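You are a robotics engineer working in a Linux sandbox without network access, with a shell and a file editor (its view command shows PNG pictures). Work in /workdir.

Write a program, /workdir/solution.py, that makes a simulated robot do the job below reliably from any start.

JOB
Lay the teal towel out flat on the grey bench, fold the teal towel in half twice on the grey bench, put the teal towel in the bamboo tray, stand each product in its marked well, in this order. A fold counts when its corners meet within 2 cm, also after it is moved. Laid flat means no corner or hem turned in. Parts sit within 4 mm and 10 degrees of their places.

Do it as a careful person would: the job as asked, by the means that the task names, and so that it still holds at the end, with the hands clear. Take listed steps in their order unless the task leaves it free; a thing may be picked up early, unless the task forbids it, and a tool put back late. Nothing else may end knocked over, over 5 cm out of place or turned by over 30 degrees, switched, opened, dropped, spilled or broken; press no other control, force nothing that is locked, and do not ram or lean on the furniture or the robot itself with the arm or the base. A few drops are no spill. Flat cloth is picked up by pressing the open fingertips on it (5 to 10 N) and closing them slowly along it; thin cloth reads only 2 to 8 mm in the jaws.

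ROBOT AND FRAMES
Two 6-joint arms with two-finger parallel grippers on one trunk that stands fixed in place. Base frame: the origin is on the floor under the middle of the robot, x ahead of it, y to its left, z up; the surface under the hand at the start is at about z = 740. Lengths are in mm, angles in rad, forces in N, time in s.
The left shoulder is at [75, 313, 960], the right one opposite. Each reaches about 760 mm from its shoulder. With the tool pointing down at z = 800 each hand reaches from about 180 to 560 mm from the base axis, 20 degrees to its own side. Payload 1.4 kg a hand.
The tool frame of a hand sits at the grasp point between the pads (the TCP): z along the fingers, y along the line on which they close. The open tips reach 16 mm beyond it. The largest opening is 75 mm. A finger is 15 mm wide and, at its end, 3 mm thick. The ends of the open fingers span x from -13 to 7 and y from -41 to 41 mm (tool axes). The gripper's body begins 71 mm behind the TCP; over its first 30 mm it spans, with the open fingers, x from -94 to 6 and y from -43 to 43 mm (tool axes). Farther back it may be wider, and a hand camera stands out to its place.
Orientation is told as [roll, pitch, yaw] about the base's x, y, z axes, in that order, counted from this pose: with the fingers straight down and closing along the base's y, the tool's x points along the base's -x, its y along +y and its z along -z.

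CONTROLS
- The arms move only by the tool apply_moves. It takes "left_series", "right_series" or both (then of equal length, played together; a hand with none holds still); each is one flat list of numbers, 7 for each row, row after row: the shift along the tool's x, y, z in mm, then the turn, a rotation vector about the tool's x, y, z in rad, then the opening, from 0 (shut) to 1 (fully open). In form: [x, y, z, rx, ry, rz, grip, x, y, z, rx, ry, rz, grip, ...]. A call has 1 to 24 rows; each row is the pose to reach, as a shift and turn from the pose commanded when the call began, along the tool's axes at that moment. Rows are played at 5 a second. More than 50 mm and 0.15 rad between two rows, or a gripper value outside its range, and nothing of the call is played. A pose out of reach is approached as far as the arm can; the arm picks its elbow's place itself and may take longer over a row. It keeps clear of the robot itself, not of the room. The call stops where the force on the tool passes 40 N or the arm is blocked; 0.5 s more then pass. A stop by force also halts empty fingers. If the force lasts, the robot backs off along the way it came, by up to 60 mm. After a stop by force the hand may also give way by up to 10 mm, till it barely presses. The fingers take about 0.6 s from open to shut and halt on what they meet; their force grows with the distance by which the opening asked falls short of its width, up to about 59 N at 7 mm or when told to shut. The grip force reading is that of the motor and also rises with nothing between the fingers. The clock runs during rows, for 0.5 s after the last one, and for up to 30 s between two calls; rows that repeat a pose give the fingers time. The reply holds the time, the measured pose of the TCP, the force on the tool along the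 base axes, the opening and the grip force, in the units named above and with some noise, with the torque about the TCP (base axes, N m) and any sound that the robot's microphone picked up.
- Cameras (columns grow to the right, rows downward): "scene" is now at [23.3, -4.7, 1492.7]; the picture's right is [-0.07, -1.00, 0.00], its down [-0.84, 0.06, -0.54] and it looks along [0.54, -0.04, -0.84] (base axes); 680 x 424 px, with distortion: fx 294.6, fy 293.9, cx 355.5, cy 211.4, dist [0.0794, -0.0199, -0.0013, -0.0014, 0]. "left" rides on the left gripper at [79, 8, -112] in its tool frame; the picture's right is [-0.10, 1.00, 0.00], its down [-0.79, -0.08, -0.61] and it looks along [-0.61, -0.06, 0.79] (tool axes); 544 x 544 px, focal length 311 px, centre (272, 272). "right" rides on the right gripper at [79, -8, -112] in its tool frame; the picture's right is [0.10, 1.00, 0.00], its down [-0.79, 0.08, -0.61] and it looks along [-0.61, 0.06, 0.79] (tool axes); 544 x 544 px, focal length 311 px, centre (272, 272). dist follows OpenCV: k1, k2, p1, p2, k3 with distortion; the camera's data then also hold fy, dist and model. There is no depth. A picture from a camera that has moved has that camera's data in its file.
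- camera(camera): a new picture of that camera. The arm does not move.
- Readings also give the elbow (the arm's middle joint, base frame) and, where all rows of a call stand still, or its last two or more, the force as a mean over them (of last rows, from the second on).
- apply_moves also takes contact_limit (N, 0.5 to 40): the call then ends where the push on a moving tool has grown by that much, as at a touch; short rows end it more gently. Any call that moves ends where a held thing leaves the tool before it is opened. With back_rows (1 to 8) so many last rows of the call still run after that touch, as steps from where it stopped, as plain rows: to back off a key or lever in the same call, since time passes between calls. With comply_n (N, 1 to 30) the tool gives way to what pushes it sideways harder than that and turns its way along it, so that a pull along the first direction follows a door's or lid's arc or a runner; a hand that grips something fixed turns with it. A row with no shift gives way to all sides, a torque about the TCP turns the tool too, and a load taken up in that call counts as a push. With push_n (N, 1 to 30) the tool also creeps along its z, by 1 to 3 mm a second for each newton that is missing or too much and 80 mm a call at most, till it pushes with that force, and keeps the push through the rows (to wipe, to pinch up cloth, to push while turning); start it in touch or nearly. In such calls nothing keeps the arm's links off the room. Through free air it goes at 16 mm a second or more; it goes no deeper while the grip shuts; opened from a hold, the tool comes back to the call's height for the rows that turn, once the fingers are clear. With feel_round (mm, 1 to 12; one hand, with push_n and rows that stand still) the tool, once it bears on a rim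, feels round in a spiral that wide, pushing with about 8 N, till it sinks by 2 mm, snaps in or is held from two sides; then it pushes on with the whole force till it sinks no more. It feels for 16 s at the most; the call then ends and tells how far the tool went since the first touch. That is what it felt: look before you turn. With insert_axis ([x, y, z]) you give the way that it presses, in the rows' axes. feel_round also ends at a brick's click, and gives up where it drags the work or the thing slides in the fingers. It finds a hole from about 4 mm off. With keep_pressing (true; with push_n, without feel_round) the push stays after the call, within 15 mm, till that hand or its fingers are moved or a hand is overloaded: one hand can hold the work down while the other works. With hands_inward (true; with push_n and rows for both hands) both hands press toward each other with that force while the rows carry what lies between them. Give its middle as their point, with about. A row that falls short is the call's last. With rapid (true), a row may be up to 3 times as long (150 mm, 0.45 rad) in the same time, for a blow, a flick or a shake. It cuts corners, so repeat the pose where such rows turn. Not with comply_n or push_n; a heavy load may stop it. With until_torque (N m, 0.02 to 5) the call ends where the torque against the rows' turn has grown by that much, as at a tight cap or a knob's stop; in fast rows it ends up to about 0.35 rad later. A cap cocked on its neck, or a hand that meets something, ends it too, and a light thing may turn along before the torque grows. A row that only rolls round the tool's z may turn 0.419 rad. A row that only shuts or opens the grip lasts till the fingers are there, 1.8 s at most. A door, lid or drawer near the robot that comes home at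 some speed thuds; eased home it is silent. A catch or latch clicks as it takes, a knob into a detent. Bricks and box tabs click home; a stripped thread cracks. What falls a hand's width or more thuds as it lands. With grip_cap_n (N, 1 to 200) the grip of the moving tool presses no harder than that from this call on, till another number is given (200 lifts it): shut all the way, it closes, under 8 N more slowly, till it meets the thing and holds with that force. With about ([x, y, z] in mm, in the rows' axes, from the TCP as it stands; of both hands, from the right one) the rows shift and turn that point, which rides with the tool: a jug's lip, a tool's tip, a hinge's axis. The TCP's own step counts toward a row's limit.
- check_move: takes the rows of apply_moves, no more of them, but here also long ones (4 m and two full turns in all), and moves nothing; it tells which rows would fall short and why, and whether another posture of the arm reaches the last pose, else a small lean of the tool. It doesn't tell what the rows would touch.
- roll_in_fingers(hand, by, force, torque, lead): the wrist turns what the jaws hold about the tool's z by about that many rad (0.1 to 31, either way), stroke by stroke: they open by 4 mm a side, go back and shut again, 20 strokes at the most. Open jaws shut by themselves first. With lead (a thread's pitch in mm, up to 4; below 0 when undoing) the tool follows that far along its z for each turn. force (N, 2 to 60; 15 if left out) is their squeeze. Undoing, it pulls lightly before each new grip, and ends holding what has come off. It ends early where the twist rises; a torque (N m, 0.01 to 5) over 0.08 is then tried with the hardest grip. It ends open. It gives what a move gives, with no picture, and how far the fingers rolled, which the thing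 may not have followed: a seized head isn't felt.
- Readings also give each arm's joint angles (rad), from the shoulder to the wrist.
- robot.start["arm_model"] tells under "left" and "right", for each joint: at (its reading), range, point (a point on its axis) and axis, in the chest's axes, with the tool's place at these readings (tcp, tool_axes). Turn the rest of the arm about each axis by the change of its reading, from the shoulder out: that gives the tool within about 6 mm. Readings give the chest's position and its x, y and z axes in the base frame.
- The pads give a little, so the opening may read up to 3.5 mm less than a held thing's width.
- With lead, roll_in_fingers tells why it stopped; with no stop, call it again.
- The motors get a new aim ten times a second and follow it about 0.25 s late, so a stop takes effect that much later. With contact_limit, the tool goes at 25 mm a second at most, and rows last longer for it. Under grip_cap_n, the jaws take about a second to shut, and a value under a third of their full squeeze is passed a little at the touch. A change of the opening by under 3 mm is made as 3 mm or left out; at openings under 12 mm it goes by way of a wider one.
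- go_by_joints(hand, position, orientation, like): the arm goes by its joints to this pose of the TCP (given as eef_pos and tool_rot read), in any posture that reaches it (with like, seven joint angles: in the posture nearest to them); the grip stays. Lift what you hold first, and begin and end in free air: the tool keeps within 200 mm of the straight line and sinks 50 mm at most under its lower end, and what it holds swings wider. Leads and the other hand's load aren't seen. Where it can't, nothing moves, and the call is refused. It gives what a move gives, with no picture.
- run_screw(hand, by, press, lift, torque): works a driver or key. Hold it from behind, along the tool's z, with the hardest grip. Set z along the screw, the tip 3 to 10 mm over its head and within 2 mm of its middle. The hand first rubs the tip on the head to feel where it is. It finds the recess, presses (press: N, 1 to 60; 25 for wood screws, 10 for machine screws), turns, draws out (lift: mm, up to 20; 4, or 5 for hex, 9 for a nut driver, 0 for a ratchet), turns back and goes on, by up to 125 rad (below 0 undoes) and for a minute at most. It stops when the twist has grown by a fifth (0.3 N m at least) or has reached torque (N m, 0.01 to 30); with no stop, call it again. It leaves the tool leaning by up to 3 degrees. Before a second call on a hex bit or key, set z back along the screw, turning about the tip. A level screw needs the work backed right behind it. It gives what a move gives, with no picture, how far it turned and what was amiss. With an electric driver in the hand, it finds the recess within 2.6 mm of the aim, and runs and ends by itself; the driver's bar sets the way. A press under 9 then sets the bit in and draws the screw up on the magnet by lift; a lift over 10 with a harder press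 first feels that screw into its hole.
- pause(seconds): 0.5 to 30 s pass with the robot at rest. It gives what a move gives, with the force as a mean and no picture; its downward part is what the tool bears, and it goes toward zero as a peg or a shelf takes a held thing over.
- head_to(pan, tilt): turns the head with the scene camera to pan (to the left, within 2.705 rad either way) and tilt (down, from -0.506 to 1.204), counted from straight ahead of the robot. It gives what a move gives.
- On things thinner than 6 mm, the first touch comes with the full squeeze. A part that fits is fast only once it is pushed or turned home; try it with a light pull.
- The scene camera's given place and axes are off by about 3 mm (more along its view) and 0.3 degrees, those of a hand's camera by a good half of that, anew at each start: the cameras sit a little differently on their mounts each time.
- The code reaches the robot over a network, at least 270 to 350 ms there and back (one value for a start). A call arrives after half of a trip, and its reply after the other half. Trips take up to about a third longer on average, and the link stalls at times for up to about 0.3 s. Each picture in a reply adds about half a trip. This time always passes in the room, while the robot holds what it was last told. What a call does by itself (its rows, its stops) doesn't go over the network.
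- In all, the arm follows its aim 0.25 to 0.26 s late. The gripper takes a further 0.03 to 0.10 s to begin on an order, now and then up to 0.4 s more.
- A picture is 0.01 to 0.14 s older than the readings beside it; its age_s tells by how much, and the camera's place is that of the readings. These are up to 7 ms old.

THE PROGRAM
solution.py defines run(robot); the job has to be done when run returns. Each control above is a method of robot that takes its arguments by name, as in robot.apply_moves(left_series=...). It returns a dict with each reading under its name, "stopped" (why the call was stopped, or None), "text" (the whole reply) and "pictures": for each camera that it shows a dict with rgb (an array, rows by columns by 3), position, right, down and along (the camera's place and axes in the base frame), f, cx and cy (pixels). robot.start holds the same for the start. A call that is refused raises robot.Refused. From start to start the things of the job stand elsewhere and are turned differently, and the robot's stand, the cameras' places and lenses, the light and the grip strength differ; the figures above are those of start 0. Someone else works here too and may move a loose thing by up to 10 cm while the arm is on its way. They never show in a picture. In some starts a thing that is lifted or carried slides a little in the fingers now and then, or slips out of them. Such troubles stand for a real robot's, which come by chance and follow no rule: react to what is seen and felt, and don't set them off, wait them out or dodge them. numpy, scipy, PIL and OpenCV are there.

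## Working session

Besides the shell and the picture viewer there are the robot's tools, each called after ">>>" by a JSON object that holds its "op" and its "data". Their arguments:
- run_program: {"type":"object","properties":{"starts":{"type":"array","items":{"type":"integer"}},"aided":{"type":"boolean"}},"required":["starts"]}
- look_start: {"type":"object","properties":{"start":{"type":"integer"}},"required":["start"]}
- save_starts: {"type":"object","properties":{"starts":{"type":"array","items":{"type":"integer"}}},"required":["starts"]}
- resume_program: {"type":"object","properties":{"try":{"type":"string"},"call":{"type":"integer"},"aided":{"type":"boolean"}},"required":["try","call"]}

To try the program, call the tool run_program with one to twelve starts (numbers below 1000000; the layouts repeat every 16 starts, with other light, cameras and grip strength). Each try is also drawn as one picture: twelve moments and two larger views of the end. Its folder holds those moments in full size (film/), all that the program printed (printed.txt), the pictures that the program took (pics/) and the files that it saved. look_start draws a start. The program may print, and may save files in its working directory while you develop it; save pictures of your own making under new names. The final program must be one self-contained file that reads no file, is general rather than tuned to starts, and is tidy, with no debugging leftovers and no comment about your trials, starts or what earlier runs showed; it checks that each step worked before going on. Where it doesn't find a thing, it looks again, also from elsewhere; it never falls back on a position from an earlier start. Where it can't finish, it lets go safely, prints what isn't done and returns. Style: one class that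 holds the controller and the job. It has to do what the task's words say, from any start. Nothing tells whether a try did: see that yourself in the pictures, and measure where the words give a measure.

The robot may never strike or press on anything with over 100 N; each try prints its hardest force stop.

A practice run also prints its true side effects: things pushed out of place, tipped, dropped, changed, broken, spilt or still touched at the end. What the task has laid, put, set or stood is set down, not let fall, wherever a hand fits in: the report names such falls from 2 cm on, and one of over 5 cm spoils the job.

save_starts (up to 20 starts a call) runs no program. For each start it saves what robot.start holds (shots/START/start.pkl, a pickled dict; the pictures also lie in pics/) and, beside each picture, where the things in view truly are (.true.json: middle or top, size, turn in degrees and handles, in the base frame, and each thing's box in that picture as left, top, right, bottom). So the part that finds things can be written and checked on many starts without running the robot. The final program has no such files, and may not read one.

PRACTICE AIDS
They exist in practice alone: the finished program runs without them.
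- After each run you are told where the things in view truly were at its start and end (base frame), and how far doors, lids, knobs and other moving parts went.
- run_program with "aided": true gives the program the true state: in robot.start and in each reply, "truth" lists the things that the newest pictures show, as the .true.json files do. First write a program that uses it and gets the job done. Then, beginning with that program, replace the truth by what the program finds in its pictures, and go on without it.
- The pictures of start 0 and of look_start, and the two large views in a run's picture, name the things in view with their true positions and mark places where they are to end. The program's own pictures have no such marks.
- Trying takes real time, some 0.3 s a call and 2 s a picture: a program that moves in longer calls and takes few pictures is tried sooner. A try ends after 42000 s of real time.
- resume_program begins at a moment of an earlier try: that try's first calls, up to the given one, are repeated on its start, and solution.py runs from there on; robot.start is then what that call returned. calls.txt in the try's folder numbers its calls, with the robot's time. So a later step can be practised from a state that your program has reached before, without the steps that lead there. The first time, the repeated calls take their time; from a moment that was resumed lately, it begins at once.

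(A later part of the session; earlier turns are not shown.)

```bash
cd /workdir && wc -l src/*.py && cat src/a_head.py src/b_arm.py
```

```text
  307 src/a_head.py
  165 src/b_arm.py
  289 src/c_see.py
   79 src/d_towel.py
  137 src/d_wares.py
  328 src/e_cloth.py
   64 src/f_wares.py
  225 src/g_place.py
 1594 total
"""Lay the towel flat, fold it twice, put it in the tray and stand the products in the caddy.

Lengths are in mm and angles in degrees, unless a name or comment says otherwise. A pose is a pair
(position, rotation matrix) in the base frame. The job thinks in true poses: the arms' joint offsets
are measured with the cameras first, and every command and reading is corrected for them.
"""
from functools import cache
from itertools import product

import cv2
import numpy as np
from scipy.ndimage import gaussian_filter1d, minimum_filter1d
from scipy.spatial.transform import Rotation

HANDS = ("left", "right")
SIDE = {"left": 1, "right": -1}
UP = np.array([0.0, 0.0, 1.0])
TOOL_DOWN = np.diag([-1.0, 1.0, -1.0])
TIP = 16.0          # the fingertips reach this far beyond the TCP
OPEN = 75.0
BENCH = 740.0
CLOTH = 745.0       # the top of one layer of towel
SAFE = 912.0        # from this height a hand and what it holds pass over the tallest product
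DECK = (155, 865)   # the robot's own deck ends at this x and this z
TOWEL = 315.0
CADDY_TOP = 760.0
WELL_FLOOR = 747.0
WOOD = np.array([0.80, 0.56, 0.31])  # colours are relative to the bench's grey

# Balls (x, y, z, radius) in the tool frame that cover the camera, the wrist and the gripper's body.
BALLS = np.array([[92, 0, -115, 20], [-44, 0, -166, 42], [-44, 0, -110, 42],
                  [-5, 28, -80, 18], [-5, -28, -80, 18], [-85, 28, -80, 18], [-85, -28, -80, 18]])

# By the number of layers: where a corner is pinched (along and across), the opening, the fingers' roll, how much
# that grows as they close, and their least tilt.
PINCHES = {1: (19, 16, 42, 5, 0, 0), 2: (13, 17, 54, 8, 22, 35), 4: (18, 76, 66, 14, 36, 0)}
# By the number of layers and the hand: how far short of the near corner the hand lets go, and how far inwards.
# The first fold is laid a little askew, as the outer layer loses that much on its longer way round the second.
FOLDS = {1: {"right": (30, -10), "left": (31, 7)}, 2: {"right": (28, -1), "left": (28, -12)}}

SPINS = range(-180, 180, 20)  # the grasps that are considered for a product
TILTS = (0, 10, 20, 30, 35, 40, 45, 50, 55, 60)
ANY_TILTS = range(-130, 131, 10)
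TIGHT = -10         # the least clearance of a grasp that is tried
NUDGES = ((0, 0), (-1.2, 0), (1.5, 0), (0, 0), (-3, 0), (3, 0), (0, 1.5), (0, -1.5))  # ahead and aside, try by try
GRIP = 30           # N
# The hand camera's views of things near the left arm and far from it: distance, yaw, tilt and roll.
NEAR_VIEWS = [(260, 70, 20, 0), (260, 0, 20, 0), (260, -70, 20, 0)]
FAR_VIEWS = [(280, -60, 20, 30), (340, 0, 35, 0), (280, 60, 20, -30)]

# Each product's radius and height, the radius of its cap and the cap's colour.
SHAPES = {
    "cleanser": (16, 88, 11.2, (1.15, 1.10, 1.05)),
    "toner": (14, 80, 9.8, (1.15, 0.60, 0.80)),
    "serum": (12, 66, 8.4, (1.00, 0.48, 0.16)),
    "mask": (21, 42, 20.7, (0.42, 0.90, 0.58)),
    "cream": (18, 40, 17.7, (0.60, 0.38, 0.80)),
    "eye gel": (9.5, 56, 6.6, (0.33, 0.53, 0.85)),
}

# Each product's well in the caddy's frame (x, y, radius) and the colour of the well's label.
WELLS = {
    "cleanser": (-64, 38.3, 17.2, (1.12, 1.06, 1.00)),
    "toner": (0, 38.3, 15.2, (0.95, 0.42, 0.52)),
    "serum": (64, 38.3, 13.2, (0.95, 0.40, 0.12)),
    "mask": (-64, -23.9, 22.2, (0.35, 0.75, 0.45)),
    "cream": (0, -23.9, 19.2, (0.60, 0.37, 0.72)),
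    "eye gel": (64, -23.9, 10.7, (0.30, 0.45, 0.75)),
}


# ------------------------------------------------------------------ geometry

def heading(angle):
    return np.array([np.cos(np.radians(angle)), np.sin(np.radians(angle)), 0.0])


def bearing(v):
    return np.degrees(np.arctan2(v[1], v[0]))


def unit(v):
    return v / np.maximum(np.linalg.norm(v, axis=-1, keepdims=True), 1e-9)


def at_height(p, z):
    return np.array([p[0], p[1], z], float)


def turn(vector):
    return Rotation.from_rotvec(vector).as_matrix()


def rotvec(R):
    return Rotation.from_matrix(R).as_rotvec()


def halfway(R, S):
    return turn(rotvec(S @ R.T) / 2) @ R


def swing(a, b):
    """The least rotation that takes the direction a to b."""
    return turn(unit(np.cross(a, b)) * np.arccos(np.clip(unit(a) @ unit(b), -1, 1)))


def wrapped(angle):
    return (angle + 180) % 360 - 180


def facing(yaw=0.0, tilt=0.0, roll=0.0):
    """A tool orientation. With a positive tilt the fingers point towards yaw, away from the camera."""
    return Rotation.from_euler("ZYX", [yaw, -tilt, roll], degrees=True).as_matrix() @ TOOL_DOWN


def leaning(R, towards, angle):
    """R with the fingers swung by angle towards a bearing."""
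    return turn(np.radians(angle) * heading(towards - 90)) @ R


def by_tips(p, R):
    """The pose that puts the middle of the fingertips at p."""
    return np.asarray(p, float) - TIP * R[:, 2], R


def in_base(tool, held):
    """A product's pose in the base frame, from the tool's pose and its own in the tool's frame."""
    p, R = tool
    return np.r_[p + R @ held[:3], R @ held[3:]]


def in_tool(tool, pose):
    p, R = tool
    return np.r_[(pose[:3] - p) @ R, pose[3:] @ R]


def arm_base(hand):
    return np.array([60.0, 300.0 * SIDE[hand], 960.0])


def arm_joints(hand, p, R):
    """A point on each joint's axis, the axes, the share of each of the arm's ten errors (six offsets and
    four gains) in each joint's angle, and the angle that is left to the nearest joint limit."""
    base = arm_base(hand)
    wrist = p - 166.5 * R[:, 2] - 44.3 * R[:, 0]
    out = heading(bearing(wrist - base))
    across = np.cross(UP, out)
    pitch = np.arctan2(R[:, 2] @ out, R[2, 2]) % (2 * np.pi)
    link = out * np.sin(pitch) + UP * np.cos(pitch)
    shoulder, knuckle = base + 20 * out, wrist - 73.8 * link
    span = knuckle - shoulder
    bend = np.arccos(np.clip((span @ span - 264 ** 2 - 252.2 ** 2) / (2 * 264 * 252.2), -1, 1))
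    lift = np.arctan2(span @ out, span[2]) - np.arctan2(252.2 * np.sin(bend), 264 + 252.2 * np.cos(bend))
    elbow = shoulder + 264 * (out * np.sin(lift) + UP * np.cos(lift))
    normal = np.cross(across, link)
    roll = np.arctan2(R[:, 0] @ np.cross(R[:, 2], normal), R[:, 0] @ normal)
    spare = min(1.536 - abs(pitch - lift - bend - 0.24), 2.06 - abs(roll), 2.8 - bend,
                (510 - np.linalg.norm(span)) / 150)
    gains = np.eye(6, 4) * [np.arctan2(out[1], out[0]), lift - 0.6, bend - 1.5, pitch - lift - bend - 0.8]
    return (np.array([base, shoulder, elbow, knuckle, wrist, wrist]),
            np.array([UP, across, across, across, -normal, R[:, 2]]), np.c_[np.eye(6), gains], np.degrees(spare))


def wrist_balls(hand, p, R):
    """Balls (x, y, z, radius) that cover the hand, the wrist and its motors."""
    pivots, axes, _, _ = arm_joints(hand, p, R)
    return np.r_[np.c_[BALLS[:, :3] @ R.T + p, BALLS[:, 3]],
                 [[*(pivots[4] + 72 * axes[4]), 40], [*pivots[3], 45], [*(0.7 * pivots[3] + 0.3 * pivots[2]), 40]]]


def hand_balls(opening):
    """Balls (x, y, z, radius) in the tool frame that cover the hand closely; the fingers' ends come first."""
    fingers = [(x, side * (opening / 2 + y), z, 2) for z, thick, back in
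               ((15, 2, -7), (0, 6, -22), (-16, 11, -40), (-32, 17, -59), (-50, 25, -80), (-70, 25, -80))
               for side in (-1, 1) for x in (5, back / 2, back) for y in (1, thick)]
    body = [(x, y, z, 12) for x in (-6, -44, -82) for y in (-31, -10, 10, 31) for z in (-83, -105)]
    return np.r_[fingers, body, [(x, 0, -108, 12) for x in (15, 35, 55)], BALLS[:3]]


def project(view, points):
    """Pixels of points; points behind the camera land far outside the picture."""
    x, y, z = np.moveaxis((np.asarray(points, float) - view["eye"]) @ view["axes"], -1, 0)
    x, y = (np.where(z > 10, v / np.maximum(z, 10), 9).clip(-2, 2) for v in (x, y))
    k1, k2, p1, p2 = view["dist"][:4]
    r = x * x + y * y
    s = 1 + k1 * r + k2 * r * np.minimum(r, 2.5)
    return np.stack([x * s + 2 * p1 * x * y + p2 * (r + 2 * x * x),
                     y * s + 2 * p2 * x * y + p1 * (r + 2 * y * y)], -1) * view["focal"] + view["centre"]


def locate(view, pixels, z):
    """The points at height z that show at these pixels."""
    aim = (np.asarray(pixels, float) - view["centre"]) / view["focal"]
    ray = aim.copy()
    for _ in range(8):
        points = view["eye"] + 100 * np.concatenate([ray, np.ones_like(ray[..., :1])], -1) @ view["axes"].T
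        ray += aim - (project(view, points) - view["centre"]) / view["focal"]
    rays = points - view["eye"]
    return view["eye"] + rays * ((z - view["eye"][2]) / np.minimum(rays[..., 2], -1e-6))[..., None]


def sample(image, pixels, outside=0):
    """Image values at an array of pixels with two leading dimensions."""
    return cv2.remap(image, pixels.astype("f4"), None, cv2.INTER_LINEAR, borderValue=(outside,) * 3)


def ground(x0, x1, y0, y1, z, step):
    """A level grid of points: its columns run along x and its rows along y."""
    x, y = np.meshgrid(np.arange(x0, x1, step), np.arange(y0, y1, step))
    return np.dstack([x, y, np.full(x.shape, z)]).astype(float)


def placed(pose, points):
    """Points of a thing's own frame in the base frame; its pose is (x, y, yaw)."""
    return np.asarray(points, float) @ turn(np.radians(pose[2]) * UP).T + at_height(pose, 0)


# ------------------------------------------------------------------ edge models
# An edge model is a list of (candidates, normal, contrast, coarse). Of the candidate points the one that lies
# outermost in a picture makes the edge; contrast weighs the colour step that is met going along the normal.

def box_edges(half, profile, contrast, spacing, margin, coarse=True, centre=(0, 0), sides=(0, 90, 180, 270)):
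    edges = []
    for angle in sides:
        normal, along = heading(angle), heading(angle + 90)
        reach, length = abs(normal[:2] @ half), abs(along[:2] @ half) - margin
        for t in np.linspace(-length, length, max(3, int(2 * length / spacing))):
            points = [at_height(centre, z) + (reach + out) * normal + t * along for out, z in profile]
            edges.append(((points * 3)[:3], normal, contrast, coarse))
    return edges


def caddy_edges():
    edges = box_edges((100, 65), [(0, BENCH), (0, CADDY_TOP)], (-0.6, 0, 1), 8, 6)
    for x, y, radius, colour in WELLS.values():
        for normal in map(heading, range(0, 360, 12)):
            edges.append(([(x, y, CADDY_TOP) + radius * normal] * 3, normal, (1, 0.7, 0.3), False))
        edges += box_edges((25.2, 5.8), [(0, CADDY_TOP)], unit(WOOD - colour), 6, 3, False, (x, label_row(y)))
    return edges


def label_row(well_y):
    return 13.8 if well_y > 0 else -54.9


def product_model(name):
    """A product as seen from the side, with x across, y towards the camera and z along its axis from its middle:
    points on its edges, the edges' directions, the end face that each needs in view, and points in its cap."""
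    radius, height, cap, _ = SHAPES[name]
    top = height / 2
    edges = [((side * (radius if z < top - 21 else cap), 0, z), UP, 0)
             for side in (-1, 1) for z in np.r_[np.linspace(5 - top, top - 24, 5), top - 13, top - 5]]
    for angle in range(15, 360, 30):
        edges.append((cap * heading(angle) + top * UP, heading(angle + 90), angle > 180))
    for angle in range(30, 360, 60):
        edges.append(((radius - 0.7) * heading(angle) - top * UP, heading(angle + 90), -(angle > 180)))
    inside = [(x * cap, y * cap, top + z) for x, y, z in ((0, 0.3, -2), (-0.6, 0, -4), (0.6, 0, -4), (0, 1, -8))]
    return *(np.array(column, float) for column in zip(*edges)), np.array(inside)


def product_outline(name, pose, eye):
    """Points on a product's exact outline as seen from the eye, the outline's normals there, and each point's
    part: 0 for the sides, 1 for the foot and 2 for the cap's end."""
    radius, height, cap, _ = SHAPES[name]
    axis = unit(pose[3:])
    across = unit(np.cross(eye - pose[:3], axis))
    towards = np.cross(axis, across)
    z = np.r_[3:height - 24:2, height - 11:height - 1:2][:, None]
    r = np.where(z < height - 24, radius, cap)
    sine = (r / ((eye - pose[:3]) @ towards)).clip(0, 1)
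    normals = [sine * towards + side * np.sqrt(1 - sine ** 2) * across for side in (-1, 1)]
    points = [pose[:3] + (z - height / 2) * axis + r * normal for normal in normals]
    angles = np.radians(np.arange(4, 360, 8))[:, None]
    out = np.cos(angles) * across + np.sin(angles) * towards
    for end, r, rounding in ((-axis, radius, 2.0), (axis, cap, 0.8)):
        rim = pose[:3] + (height / 2 - rounding) * end + (r - rounding) * out
        outermost = ((eye - rim) * out).sum(1) * ((eye - rim) @ end) < 0
        normal = unit(np.cross(np.cross(axis, out), eye - rim))
        normal *= np.sign((normal * (out + end)).sum(1, keepdims=True))
        points.append((rim + rounding * normal)[outermost])
        normals.append(normal[outermost])
    return np.concatenate(points), np.concatenate(normals), np.repeat([0, 0, 1, 2], list(map(len, points)))


def underside(name, poses):
    """The height of a product's lowest point."""
    x, y, z = unit(poses[..., 3:]).T
    return poses[..., 2] - SHAPES[name][1] / 2 * abs(z) - SHAPES[name][0] * np.hypot(x, y)


def righted(pose):
    """A product's pose, made upright if it nearly is."""
    return np.r_[pose[:3], UP] if pose[5] > 0.99 else pose


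def chroma(rgb):
    log = np.log(np.asarray(rgb, "f4") + 0.06)
    return log - log.mean(-1, keepdims=True)


EDGES = {name: [np.array(column) for column in zip(*edges)] for name, edges in {
    "bench": box_edges((425, 596), [(0, BENCH)], (-0.3, -0.3, -0.3), 12, 15),
    "tray": box_edges((120, 120), [(0, BENCH), (0, BENCH + 20), (-2, BENCH + 22)], (-0.6, 0, 1), 8, 16),
    "caddy": caddy_edges(),
}.items()}
FURNITURE = list(EDGES)


class Unfinished(Exception):
    """A step of the job can't be completed."""


class Job:
    """The controller of the two arms and the job that it does."""

    def __init__(self, robot):
        self.robot = robot
        self.reading = robot.start
        self.errors = {hand: np.zeros(10) for hand in HANDS}  # of the joints' readings, see arm_joints
        self.mounts = {camera: np.zeros(6) for camera in HANDS + ("scene",)}
        self.sent = {hand: self.read_pose(hand) for hand in HANDS}  # the commanded poses, in the readings' terms
        self.opening = {hand: OPEN for hand in HANDS}
        self.things = {}    # name: (x, y, yaw)
        self.products = {}  # name: middle and axis, as last seen
        self.stood = set()  # the products that are in their wells
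        self.head = robot.start["head pan, tilt"]
        self.taken_at = None  # where the left hand can set down the product that it holds
        self.lane = 0.0     # y of the middle of the free strip of bench in front of the robot

    # -------------------------------------------------------------- poses

    def read_pose(self, hand):
        angles = self.reading[hand + "_tool_rot"]
        return np.array(self.reading[hand + "_eef_pos"]), Rotation.from_euler("xyz", angles).as_matrix() @ TOOL_DOWN

    def true_pose(self, hand, p, R):
        """Where the tool truly is when it reads as (p, R)."""
        pivots, axes, shares, _ = arm_joints(hand, p, R)
        for pivot, twist in zip(pivots[::-1], turn(axes * (shares @ self.errors[hand])[:, None])[::-1]):
            p, R = pivot + twist @ (p - pivot), twist @ R
        return p, R

    def as_read(self, hand, p, R):
        """How the tool reads when it truly is at (p, R)."""
        read_p, read_R = p, R
        for _ in range(4):
            true_p, true_R = self.true_pose(hand, read_p, read_R)
            read_p, read_R = read_p + p - true_p, turn(rotvec(R @ true_R.T @ read_R))
        return read_p, read_R

    def pose(self, hand):
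        return self.true_pose(hand, *self.read_pose(hand))

    def aim(self, hand, shift=(0, 0, 0)):
        """The commanded pose, shifted."""
        p, R = self.true_pose(hand, *self.sent[hand])
        return p + shift, R

    def tips(self, hand):
        p, R = self.pose(hand)
        return p + TIP * R[:, 2]

    def gap(self, hand):
        return self.reading[hand + "_finger_gap"]

    def room(self, hand, p, R):
        """How well a pose keeps clear of the joint limits, the robot's deck and the bench; below zero it doesn't."""
        balls, radii = BALLS[:, :3] @ R.T + p, BALLS[:, 3]
        deck = np.maximum(balls[:, 0] - DECK[0], balls[:, 2] - DECK[1]) - radii
        return min(arm_joints(hand, *self.as_read(hand, p, R))[3], deck.min() / 2, (balls[:, 2] - radii - BENCH).min())

    def eased(self, hand, tips, R):
        """The pose with the fingertips at tips and, of the orientations near R that have room, the nearest."""
        out = bearing(np.asarray(tips) - arm_base(hand))
        best = (-np.inf, None)
        for twist, lean in sorted(product((0, 6, -6, 12, -12, 20, -20), (0, 7, -7, 14, -14, 21, 28, 36, 45)),
                                  key=np.linalg.norm):
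            pose = by_tips(tips, leaning(turn(np.radians(twist) * UP) @ R, out, lean))
            room = self.room(hand, *pose)
            if room > 3:
                return pose
            best = max(best, (room, pose), key=lambda option: option[0])
        return best[1]

    def station(self, spots):
        """Poses for the hands' (fingertips, orientation): eased, and leaning inwards if the wrists would meet."""
        for lean in range(0, 36, 5):
            middle = np.mean([tips for tips, _ in spots.values()], 0)
            poses = {hand: self.eased(hand, tips, leaning(R, bearing(middle - tips), lean))
                     for hand, (tips, R) in spots.items()}
            if len(poses) == 1:
                break
            a, b = (wrist_balls(hand, *self.as_read(hand, *pose)) for hand, pose in poses.items())
            if (np.linalg.norm(a[:, None, :3] - b[:, :3], axis=2) - a[:, 3:] - b[:, 3]).min() > 35:
                break
        return poses

    # -------------------------------------------------------------- moving

    def play(self, rows, **options):
        """Play each hand's rows of (position, rotation, opening in mm). Tells whether they all ran."""
        for first in range(0, len(next(iter(rows.values()))), 24):
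            series = {}
            for hand, own in rows.items():
                origin, frame = self.sent[hand]
                numbers = series[hand + "_series"] = []
                for p, R, self.opening[hand] in own[first:first + 24]:
                    p, R = self.sent[hand] = self.as_read(hand, p, R)
                    numbers += np.r_[(p - origin) @ frame, rotvec(frame.T @ R), self.opening[hand] / OPEN].tolist()
            self.reading = self.robot.apply_moves(**series, **options)
            ran = not self.reading["stopped"] and "out of reach" not in self.reading["text"]
            if not ran or "push_n" in options:
                self.sent.update({hand: self.read_pose(hand) for hand in rows})
            if not ran:
                return False
        return True

    def move(self, paths, step=40, opening=None, rest=1, **options):
        """Move the hands together, each through its list of poses, in rows of at most step mm."""
        rows = {hand: [self.aim(hand)] for hand in paths}
        for poses in zip(*paths.values()):
            legs = {hand: (*rows[hand][-1], p - rows[hand][-1][0], rotvec(R @ rows[hand][-1][1].T))
                    for hand, (p, R) in zip(paths, poses)}
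            count = 1 + int(max(max(np.linalg.norm(shift) / step, np.linalg.norm(twist) / 0.13)
                                for _, _, shift, twist in legs.values()))
            for hand, (p, R, shift, twist) in legs.items():
                rows[hand] += [(p + shift * i / count, turn(twist * i / count) @ R) for i in range(1, count + 1)]
        return self.play({hand: [(*pose, self.opening[hand] if opening is None else opening)
                                 for pose in own[1:] + own[-1:] * rest] for hand, own in rows.items()}, **options)

    def shift(self, hands, by, **options):
        return self.move({hand: [self.aim(hand, by)] for hand in hands}, **options)

    def carry(self, stations, **options):
        """Move through stations, each the (fingertips, orientation) of every hand that moves."""
        poses = [self.station(spots) for spots in stations]
        return self.move({hand: [pose[hand] for pose in poses] for hand in poses[0]}, **options)

    def travel(self, poses, **options):
        """Take the hands to these poses by a way that passes over everything on the bench. Where the arms are
        stopped, they back away from the robot and from each other and try again."""
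        for _ in range(3):
            stations = [{} for _ in range(6)]
            for hand, (p, R) in poses.items():
                start, start_R = self.aim(hand)
                start, end = start + TIP * start_R[:, 2], p + TIP * R[:, 2]
                middle_R = halfway(start_R, R)
                if np.linalg.norm(rotvec(R @ start_R.T)) > 2:  # the short way round may pass the wrist's stop
                    middle_R = facing(bearing((start + end) / 2 - arm_base(hand)), 20)
                turns = start_R, halfway(start_R, middle_R), middle_R, halfway(middle_R, R), R
                for station, tips, own_R in zip(stations, np.linspace(start, end, 5), turns):
                    station[hand] = at_height(tips, max(tips[2], SAFE - TIP)), own_R
                stations[-1][hand] = end, R
            self.carry(stations, **options)
            off = max(np.linalg.norm(self.tips(hand) - tips) for hand, (tips, _) in stations[-1].items())
            if 12 < off < 35:
                self.sent.update({hand: self.read_pose(hand) for hand in poses})
                self.carry(stations[-1:], **options)
            if off < 35:
                return True
            for hand in poses:
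                ahead = np.clip(340 - self.pose(hand)[0][0], -30, 45)
                self.shift([hand], (ahead, 15 * SIDE[hand], 25), step=15)
        return False

    def park(self, hands=HANDS):
        """Move the hands out of the scene camera's view of the bench."""
        places = {hand: np.array([260, 470 * SIDE[hand], 960]) for hand in hands}
        poses = {hand: (p, facing()) for hand, p in places.items() if np.linalg.norm(self.pose(hand)[0] - p) > 20}
        if poses:
            self.travel(poses, step=46)
```

```bash
cd /workdir && cat src/e_cloth.py
```

```text
    # -------------------------------------------------------------- handling the towel

    def find_lane(self, view):
        """The middle of the free strip of bench between the tray and the goods."""
        grid = ground(200, 565, -500, 450, BENCH + 8, 2)
        red, _, blue = np.moveaxis(sample(view["rgb"], project(view, grid)), -1, 0)
        wooden = grid[(red > 1.5 * blue + 0.1).sum(1) > 2, 0, 1]
        right = placed(self.things["tray"], [(x, y, 0) for x in (-120, 120) for y in (-120, 120)])[:, 1].max()
        left = wooden[wooden > right + 100].min(initial=450)
        margin = min(175, (left - right) / 2)
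        return np.clip(-60, right + margin, left - margin)

    def pinch_pose(self, hand, point, yaw):
        """The tool's orientation for a pinch at a point, as upright as there is room for; None if there is none."""
        room, tilt = max(((min(self.room(hand, *by_tips(point + lift * UP, facing(yaw, tilt))) for lift in (-10, 70)), tilt)
                          for tilt in range(-30, 41, 10)), key=lambda option: min(option[0], 10) - abs(option[1]) / 10)
        return facing(yaw, tilt) if room > 2 else None

    def press(self, spots, opening, depth=14):
        """Set the fingertips down on the cloth, each hand at its (point, rotation), and press with some 8 N."""
        self.move({hand: [by_tips(p + 14 * UP, R)] for hand, (p, R) in spots.items()}, opening=opening)
        self.move({hand: [by_tips(p + at_height(p - self.tips(hand), -depth), R)] for hand, (p, R) in spots.items()},
                  step=8)

    def pinch(self, spots, opening, depth=14, sweeps=None):
        """Press the open fingers on the cloth and close them slowly along it. With a sweep (direction, roll) the
        leading finger stays where it is, and the hand rolls on so that the other one keeps down on the bench."""
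        self.press(spots, opening, depth)
        pressed = {hand: self.aim(hand) for hand in spots}

        def row(hand, index, gap):
            p, R = pressed[hand]
            direction, roll = sweeps[hand] if sweeps else (np.zeros(3), 0)
            closed = (opening - max(gap, 6)) / 2
            share = min(1, (opening / max(gap, 6) - 1) / (opening / 20 - 1))
            tips = p + TIP * R[:, 2] + closed * direction - 0.6 * (index % 2) * UP
            return *by_tips(tips, leaning(R, bearing(direction), share * roll)), gap

        for _ in range(4):
            if self.play({hand: [row(hand, i, gap) for i, gap in enumerate(
                    [*np.linspace(self.opening[hand], min(13, self.opening[hand]), 13)[1:], 0, 0])] for hand in spots}):
                break
            self.opening.update({hand: self.gap(hand) * (self.gap(hand) > 13) for hand in spots})
            self.move({hand: [row(hand, 0, self.gap(hand))[:2]] for hand in spots}, step=8)

    def holds(self, hand):
        return self.opening[hand] == 0 and self.gap(hand) > 1.2

    def set_opening(self, hands, opening):
        self.play({hand: [(*self.aim(hand), opening)] for hand in hands})

    def rise(self, hands, by=50):
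        """Lift the hands, also where a first call ends because the fingers turn out to be empty."""
        tops = [{hand: (self.tips(hand) + by * UP, self.aim(hand)[1]) for hand in hands}]
        return self.carry(tops, step=25, rest=0) or self.carry(tops, step=25, rest=0)

    def drape(self, stations, **options):
        """Carry the cloth through stations. Tells whether the hands got there and still hold it."""
        return self.carry(stations, **options) and all(self.holds(hand) for hand in stations[0])

    def let_go(self, hands=HANDS, opening=45):
        self.set_opening(hands, opening)
        self.rise(hands, 60)
        self.park(hands)

    def take_corner(self, hand, corner, grips):
        """Pinch a corner, seen as (point, inward bearing, merit), and lift it a little. Gives the twist of the grip
        that held, or None."""
        point, inward, merit = corner
        for inset, aside, twist, opening in grips:
            def spot():
                place = point + inset * heading(inward) - aside * SIDE[hand] * heading(inward + 90)
                return place, self.pinch_pose(hand, place, inward + twist * SIDE[hand])

            place, R = spot()
            if R is None:
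                continue
            if self.pose(hand)[0][2] < 830:
                self.move({hand: [by_tips(place + 75 * UP, R)]}, opening=OPEN)
            else:
                self.travel({hand: by_tips(place + 75 * UP, R)}, opening=OPEN)
            near = [c for c in self.towel_corners(self.look(hand), point[2])
                    if np.linalg.norm(c[0] - point) < 25 and abs(wrapped(c[1] - inward)) < 30]
            if near:
                point, inward, _ = near[0]
            elif merit > 10:
                return None
            place, better = spot()
            self.pinch({hand: (place, R if better is None else better)}, opening)
            self.rise([hand], 45)
            if self.holds(hand):
                return twist
        return None

    def spread(self, first, shake):
        """Take the towel by this corner and the next, let it hang and lay it down again; with shake it first hangs
        by the one alone. Tells whether the towel was taken up at all."""
        flip = 180 * (abs(wrapped(first[1] - 35)) > 100)
        twists = {"right": self.take_corner("right", first, [(24, 0, flip, 42), (33, 0, flip, 50), (40, 0, flip, 62)])}
        if twists["right"] is None:
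            self.let_go(["right"])
            return False
        way = [(300, -110, 845, 38, 0), (305, -169, 795, 60, 25)]
        if shake:
            spot = self.tips("right")
            way[:1] = [(spot[0], spot[1] - self.lane, 900, 30, 10), (470, 30, 1100, 45, 45), (420, -20, 960, 50, 25)]
        held = self.drape([{"right": (np.array([x, self.lane + y, z]), facing(yaw, tilt))}
                           for x, y, z, yaw, tilt in way], step=30)

        def adjacent(corner):
            """How much a corner looks like the other end of a hem that leads to the right hand."""
            hem = self.tips("right") - corner[0]
            twist = wrapped(corner[1] - bearing(hem))
            return (corner[2] - 0.4 * min(abs(twist - 45), abs(twist + 45) + 15)
                    - max(0, abs(np.linalg.norm(hem) - 265) - 45) / 3)

        second = max(self.towel_corners(self.look("scene")), key=adjacent, default=None) if held else None
        if second:
            flip = 180 * (abs(wrapped(second[1] + 35)) > 100)
            grips = [(28, 14, 45, 42), (28, 14, 45, 46), (33, 0, 0, 54)] if not flip else [(26, 0, 180, 44)] * 2
            twists["left"] = self.take_corner("left", second, grips)
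        if twists.get("left") is None:
            self.carry([{"right": (at_height(self.tips("right"), CLOTH + 10), self.aim("right")[1])}], step=20)
            self.let_go()
            return True
        half = np.clip(np.linalg.norm(self.tips("left") - self.tips("right")) / 2 - 3, 105, 130)

        def hem(x, z, reach):
            return {hand: (np.array([x, self.lane + half * SIDE[hand], z]),
                           leaning(leaning(facing((twists[hand] % 180 * 0.9 - 52) * SIDE[hand]), -90 * SIDE[hand], 17),
                                   0, reach)) for hand in HANDS}

        self.carry([hem(330, 880, 10), hem(450, 1025, 25), hem(530, 1045, 38)], step=30)
        self.lay_down([hem(440, 890, 20), hem(325, 778, 5), hem(275, 757, -5), hem(250, 753, -12), hem(250, 741, -12)])
        return True

    def lay_down(self, stations):
        """Lay the hanging towel down along stations, also if one hand has lost it, and let go."""
        if not self.carry(stations, step=20):
            self.carry(stations[1:], step=20)
        self.let_go()

    def redrape(self, quad, far):
        """Lift the towel by its far or its near corners till it hangs free, and lay it down again. The way down
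        starts at a shallow slope, so that the lower hem trails and isn't tucked under."""
        right, left = quad[[1, 2] if far else [0, 3]]
        across = unit(left - right)
        along = np.cross(UP, across) * (1 if far else -1)
        holding = self.take_edge({"right": (right, along, across), "left": (left, along, -across)}, 1)
        if holding is None:
            return self.let_go()
        half = (TOWEL - sum(inset for inset, _ in holding.values())) / 2 - 6
        if far:
            way = [(450, 850, 0), (330, 1045, 0), (212, 1050, -10), (285, 1000, -5), (505, 775, 0), (525, 751, 0)]
        else:
            way = [(320, 850, 10), (470, 1045, 35), (595, 1050, 55), (520, 1000, 45), (300, 775, 10), (280, 751, 0)]
        stations = [{hand: (np.array([x, self.lane + half * SIDE[hand], z]), leaning(facing(-90 * SIDE[hand]), 0, lean))
                     for hand in HANDS} for x, z, lean in way]
        self.carry(stations[:3], step=30, rest=5)
        self.lay_down(stations[3:])

    def smooth(self, quad):
        """Draw the two near corners towards the robot and apart, with the shut fingers pressing on them."""
        spots, ends = {}, {}
        for hand, corner in (("right", quad[0]), ("left", quad[3])):
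            R = leaning(leaning(facing(-60 * SIDE[hand]), -90 * SIDE[hand], 10), 0, -8)
            spots[hand] = corner + 28 * unit(quad.mean(0) - corner), R
            ends[hand] = by_tips((225, self.lane + 141 * SIDE[hand], CLOTH - 13), R)
        if self.travel({hand: by_tips(p + 50 * UP, R) for hand, (p, R) in spots.items()}, opening=0):
            self.press(spots, 0, 12)
            self.move({hand: [pose] for hand, pose in ends.items()}, step=10)
            self.rise(HANDS, 60)

    def lay_flat(self):
        """Get the towel to lie flat in the lane, with four free corners. Gives those."""
        smoothed = lifts = misses = 0
        for _ in range(30):
            view = self.overlook()
            quad, sides, area = self.towel_quad(view)
            corners = self.towel_corners(view)
            free = [next((c for c in corners if np.linalg.norm(c[0] - q) < 15 and c[2] > 0
                          and abs(wrapped(c[1] - bearing(quad.mean(0) - q))) < 25), None) for q in quad]
            near, far = (area > 0.6 and free[i] and free[(i + 1) % 4] and 265 < sides[i] < 335 for i in (3, 1))
            self.robot.p('FLAT', round(area, 3), sides.round(), [bool(f) for f in free], quad[[0, 3], :2].round().tolist())
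            in_lane = (abs(quad[[0, 3], :2] - [(220, self.lane - 157), (220, self.lane + 157)]) < 35).all()
            if area > 0.955 and all(free) and sides.min() > 290 and in_lane:
                return quad
            if area > (0.72 if near else 0.85) and smoothed < 1 + (area > 0.85):
                smoothed += 1
                self.smooth(quad)
                continue
            smoothed = 0
            if far and (not near or lifts % 3 == 2):
                self.redrape(quad)
            else:
                corners.sort(key=lambda c: abs(wrapped(c[1] - 10)) / 12 - c[2])
                corners = [free[0]] * bool(near) + corners[:3] + [(quad.mean(0), 30, 0)]
                taken = self.spread(corners[misses % len(corners)], lifts > 0 and not near)
                misses = 0 if taken else misses + 1
            lifts += 1
        raise Unfinished("the towel won't lie flat")

    def take_edge(self, grips, layers):
        """Pinch and raise corners that lie in so many layers; a grip is (corner, along, across), two directions into
        the cloth, and the fingers close along the first. Gives each hand's way across and its tilt, or None."""
        back, across_by, opening, roll, more_roll, least_tilt = PINCHES[layers]
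        holding = {}

        def sweep(hand, p, R):
            along = grips[hand][1]
            tips = p + TIP * R[:, 2] + opening / 2 * along
            return along, next((angle for angle in range(more_roll, 0, -2)
                                if self.room(hand, *by_tips(tips, leaning(R, bearing(along), angle))) > 1), 0)

        def spot(hand, height):
            corner, along, across = grips[hand]
            point = at_height(corner + back * along + across_by * across, BENCH + 4.5 * layers)
            for tilt in range(least_tilt, 41, 5):
                R = leaning(facing(bearing(across), tilt), bearing(along), roll)
                if self.room(hand, *by_tips(point, R)) > 3:
                    break
            return point + height * UP, R

        if not self.travel(self.station({hand: spot(hand, 60) for hand in grips}), opening=OPEN):
            return None
        for _ in range(3):
            empty = [hand for hand in grips if hand not in holding]
            for hand in empty:
                corner, along, across = grips[hand]
                grips[hand] = self.towel_end(self.look(hand), corner, -along, across, 4.5 * layers), along, across
                if grips[hand][0] is None:
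                    return None
            poses = {hand: self.eased(hand, *spot(hand, 0)) for hand in empty}
            self.pinch({hand: (p + TIP * R[:, 2], R) for hand, (p, R) in poses.items()}, opening,
                       14 + 4 * (layers == 4), {hand: sweep(hand, *pose) for hand, pose in poses.items()})
            self.robot.p('SWEEP', {hand: sweep(hand, *pose)[1] for hand, pose in poses.items()})
            taken = {hand: ((self.tips(hand) - grips[hand][0]) @ grips[hand][2],
                            np.degrees(np.arcsin(poses[hand][1][:, 2] @ grips[hand][2]))) for hand in empty}
            self.rise(empty, 28)
            holding.update({hand: taken[hand] for hand in empty if self.holds(hand)})
            if len(holding) == len(grips):
                return holding
            self.shift([hand for hand in empty if hand not in holding], 30 * UP, opening=OPEN)
            back, opening, roll = back + 2, min(OPEN, opening + 6), roll + 3
        return None

    def fold(self, quad, layers):
        """Fold the far edge onto the near one. Tells whether the hands held it all the way."""
        along = unit(quad[0] + quad[3] - quad[1] - quad[2])
        across = {hand: SIDE[hand] * np.cross(UP, along) for hand in HANDS}
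        holding = self.take_edge({"right": (quad[1], along, across["right"]),
                                  "left": (quad[2], along, across["left"])}, layers)
        if holding is None:
            self.let_go()
            return False
        x, y, _ = quad[[0, 3]].mean(0)  # the rising hands draw the towel off the robot and to the middle of the lane
        drawn = np.array([max(0, 280 - x), np.clip(self.lane + 5 - y, -15, 15) * (layers == 1), 0])
        ends = {"right": quad[0] + drawn, "left": quad[3] + drawn}
        span = np.linalg.norm(self.tips("left") - self.tips("right"))

        def station(before, height, trail):
            tips = {hand: at_height(ends[hand] - (short + before) * along + (holding[hand][0] + inwards) * across[hand],
                                    BENCH + 7 * layers + height) for hand, (short, inwards) in FOLDS[layers].items()}
            strain = max(0, np.linalg.norm(tips["left"] - tips["right"]) - span - 4)
            return {hand: (tips[hand] + strain / 2 * across[hand],
                           leaning(facing(bearing(across[hand]), holding[hand][1]), bearing(-along), trail))
                    for hand in HANDS}

        # The way down is steep, so that the flap doesn't drag the towel along, and ends with the hem lying flat.
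        held = True
        for way in ([(200, 80, 0), (178, 152, 0), (135, 122, 0), (95, 94, 0), (60, 70, 0)], [(25, 40, 20)],
                    [(11, 22, 35), (0, 9, 40)]):
            if not self.drape([station(*place) for place in way], step=12):
                held = False
                self.carry([station(25, 40, 20), station(0, 12, 30)], step=12)
                break
            seen = {hand: self.towel_end(self.look(hand), ends[hand], along, across[hand], 4.5 * layers)
                    for hand in HANDS}
            moved = {hand: corner - ends[hand] for hand, corner in seen.items() if corner is not None}
            for hand in HANDS:
                ends[hand] = ends[hand] + moved.get(hand, sum(moved.values()))
                if hand in moved: self.robot.p('W', hand, ends[hand], None, (self.tips(hand) - ends[hand]).round(), np.round(holding[hand]))
        aside = {hand: self.aim(hand)[1][:, 1] * np.sign(self.aim(hand)[1][2, 1]) for hand in HANDS}
        self.play({hand: [(*self.aim(hand, (gap - 5) / 2 * aside[hand]), gap) for gap in (12, 20, 28, 36, 44, 44)]
                   for hand in HANDS})
        self.carry([station(-4, 27, 34), station(-18, 42, 26), station(-18, 90, 10)], step=10)
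        return held

    def slide(self, hand, start, end):
        """Press the open fingers on the folded towel and slide it over the bench; start and end are (point, yaw)."""
        self.travel(self.station({hand: (start[0] + 45 * UP, facing(start[1]))}), opening=OPEN)
        self.press({hand: (start[0], facing(start[1]))}, OPEN, 9)
        z = self.aim(hand)[0][2] - TIP
        self.carry([{hand: (at_height(start[0] + share * (end[0] - start[0]), z),
                            facing(start[1] + share * (end[1] - start[1])))} for share in (0.25, 0.5, 0.75, 1)], step=12)
        self.rise([hand], 60)

    def stroke(self, quad):
        """Hold the stack down where its creases meet and stroke its top layer out towards the loose corners."""
        out, side = unit(quad[3] - quad[2]), unit(quad[3] - quad[0])
        middle = at_height(quad.mean(0), BENCH + 20)
        pin = middle - 44 * (out + side), leaning(facing(45), bearing(out + side), 20)
        R = leaning(facing(-30), bearing(-2 * out - side), 25)
        way = [at_height(middle + ahead * out + aside * side, BENCH + z)
               for ahead, aside, z in ((0, 36, 60), (0, 36, 30), (5, 38, 13), (76, 56, 13), (100, 62, 30))]
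        self.travel(self.station({"right": (pin[0] + 40 * UP, pin[1]), "left": (way[0], R)}), opening=24)
        self.press({"right": pin}, 24, 22)
        self.carry([{"left": (p, R)} for p in way[1:]], step=8)
        self.rise(HANDS, 50)

    def put_in_tray(self, quad):
        """Take the stack by the middle of its first crease, which faces the tray, and draw it over the rim."""
        along, across = unit(quad[3] - quad[0]), unit(quad[1] - quad[0])
        holding = self.take_edge({"right": (quad[0], along, across)}, 4)
        if holding is None:
            self.let_go(["right"])
            return False
        tray = self.things["tray"]
        yaw = (tray[2] + 45) % 90 - 45

        def station(back, z, lean=20):
            return {"right": (at_height(tray, z) + back * heading(yaw + 90) + (holding["right"][0] - 78) * heading(yaw),
                              leaning(facing(yaw), yaw + 90, lean))}

        held = self.drape([{"right": (at_height(self.tips("right"), 790), leaning(facing(bearing(across)), bearing(along), 25))},
                           station(110, 815), station(-25, 805), station(-45, 765, 28)], step=12)
        self.let_go(["right"], 55)
        return held
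```

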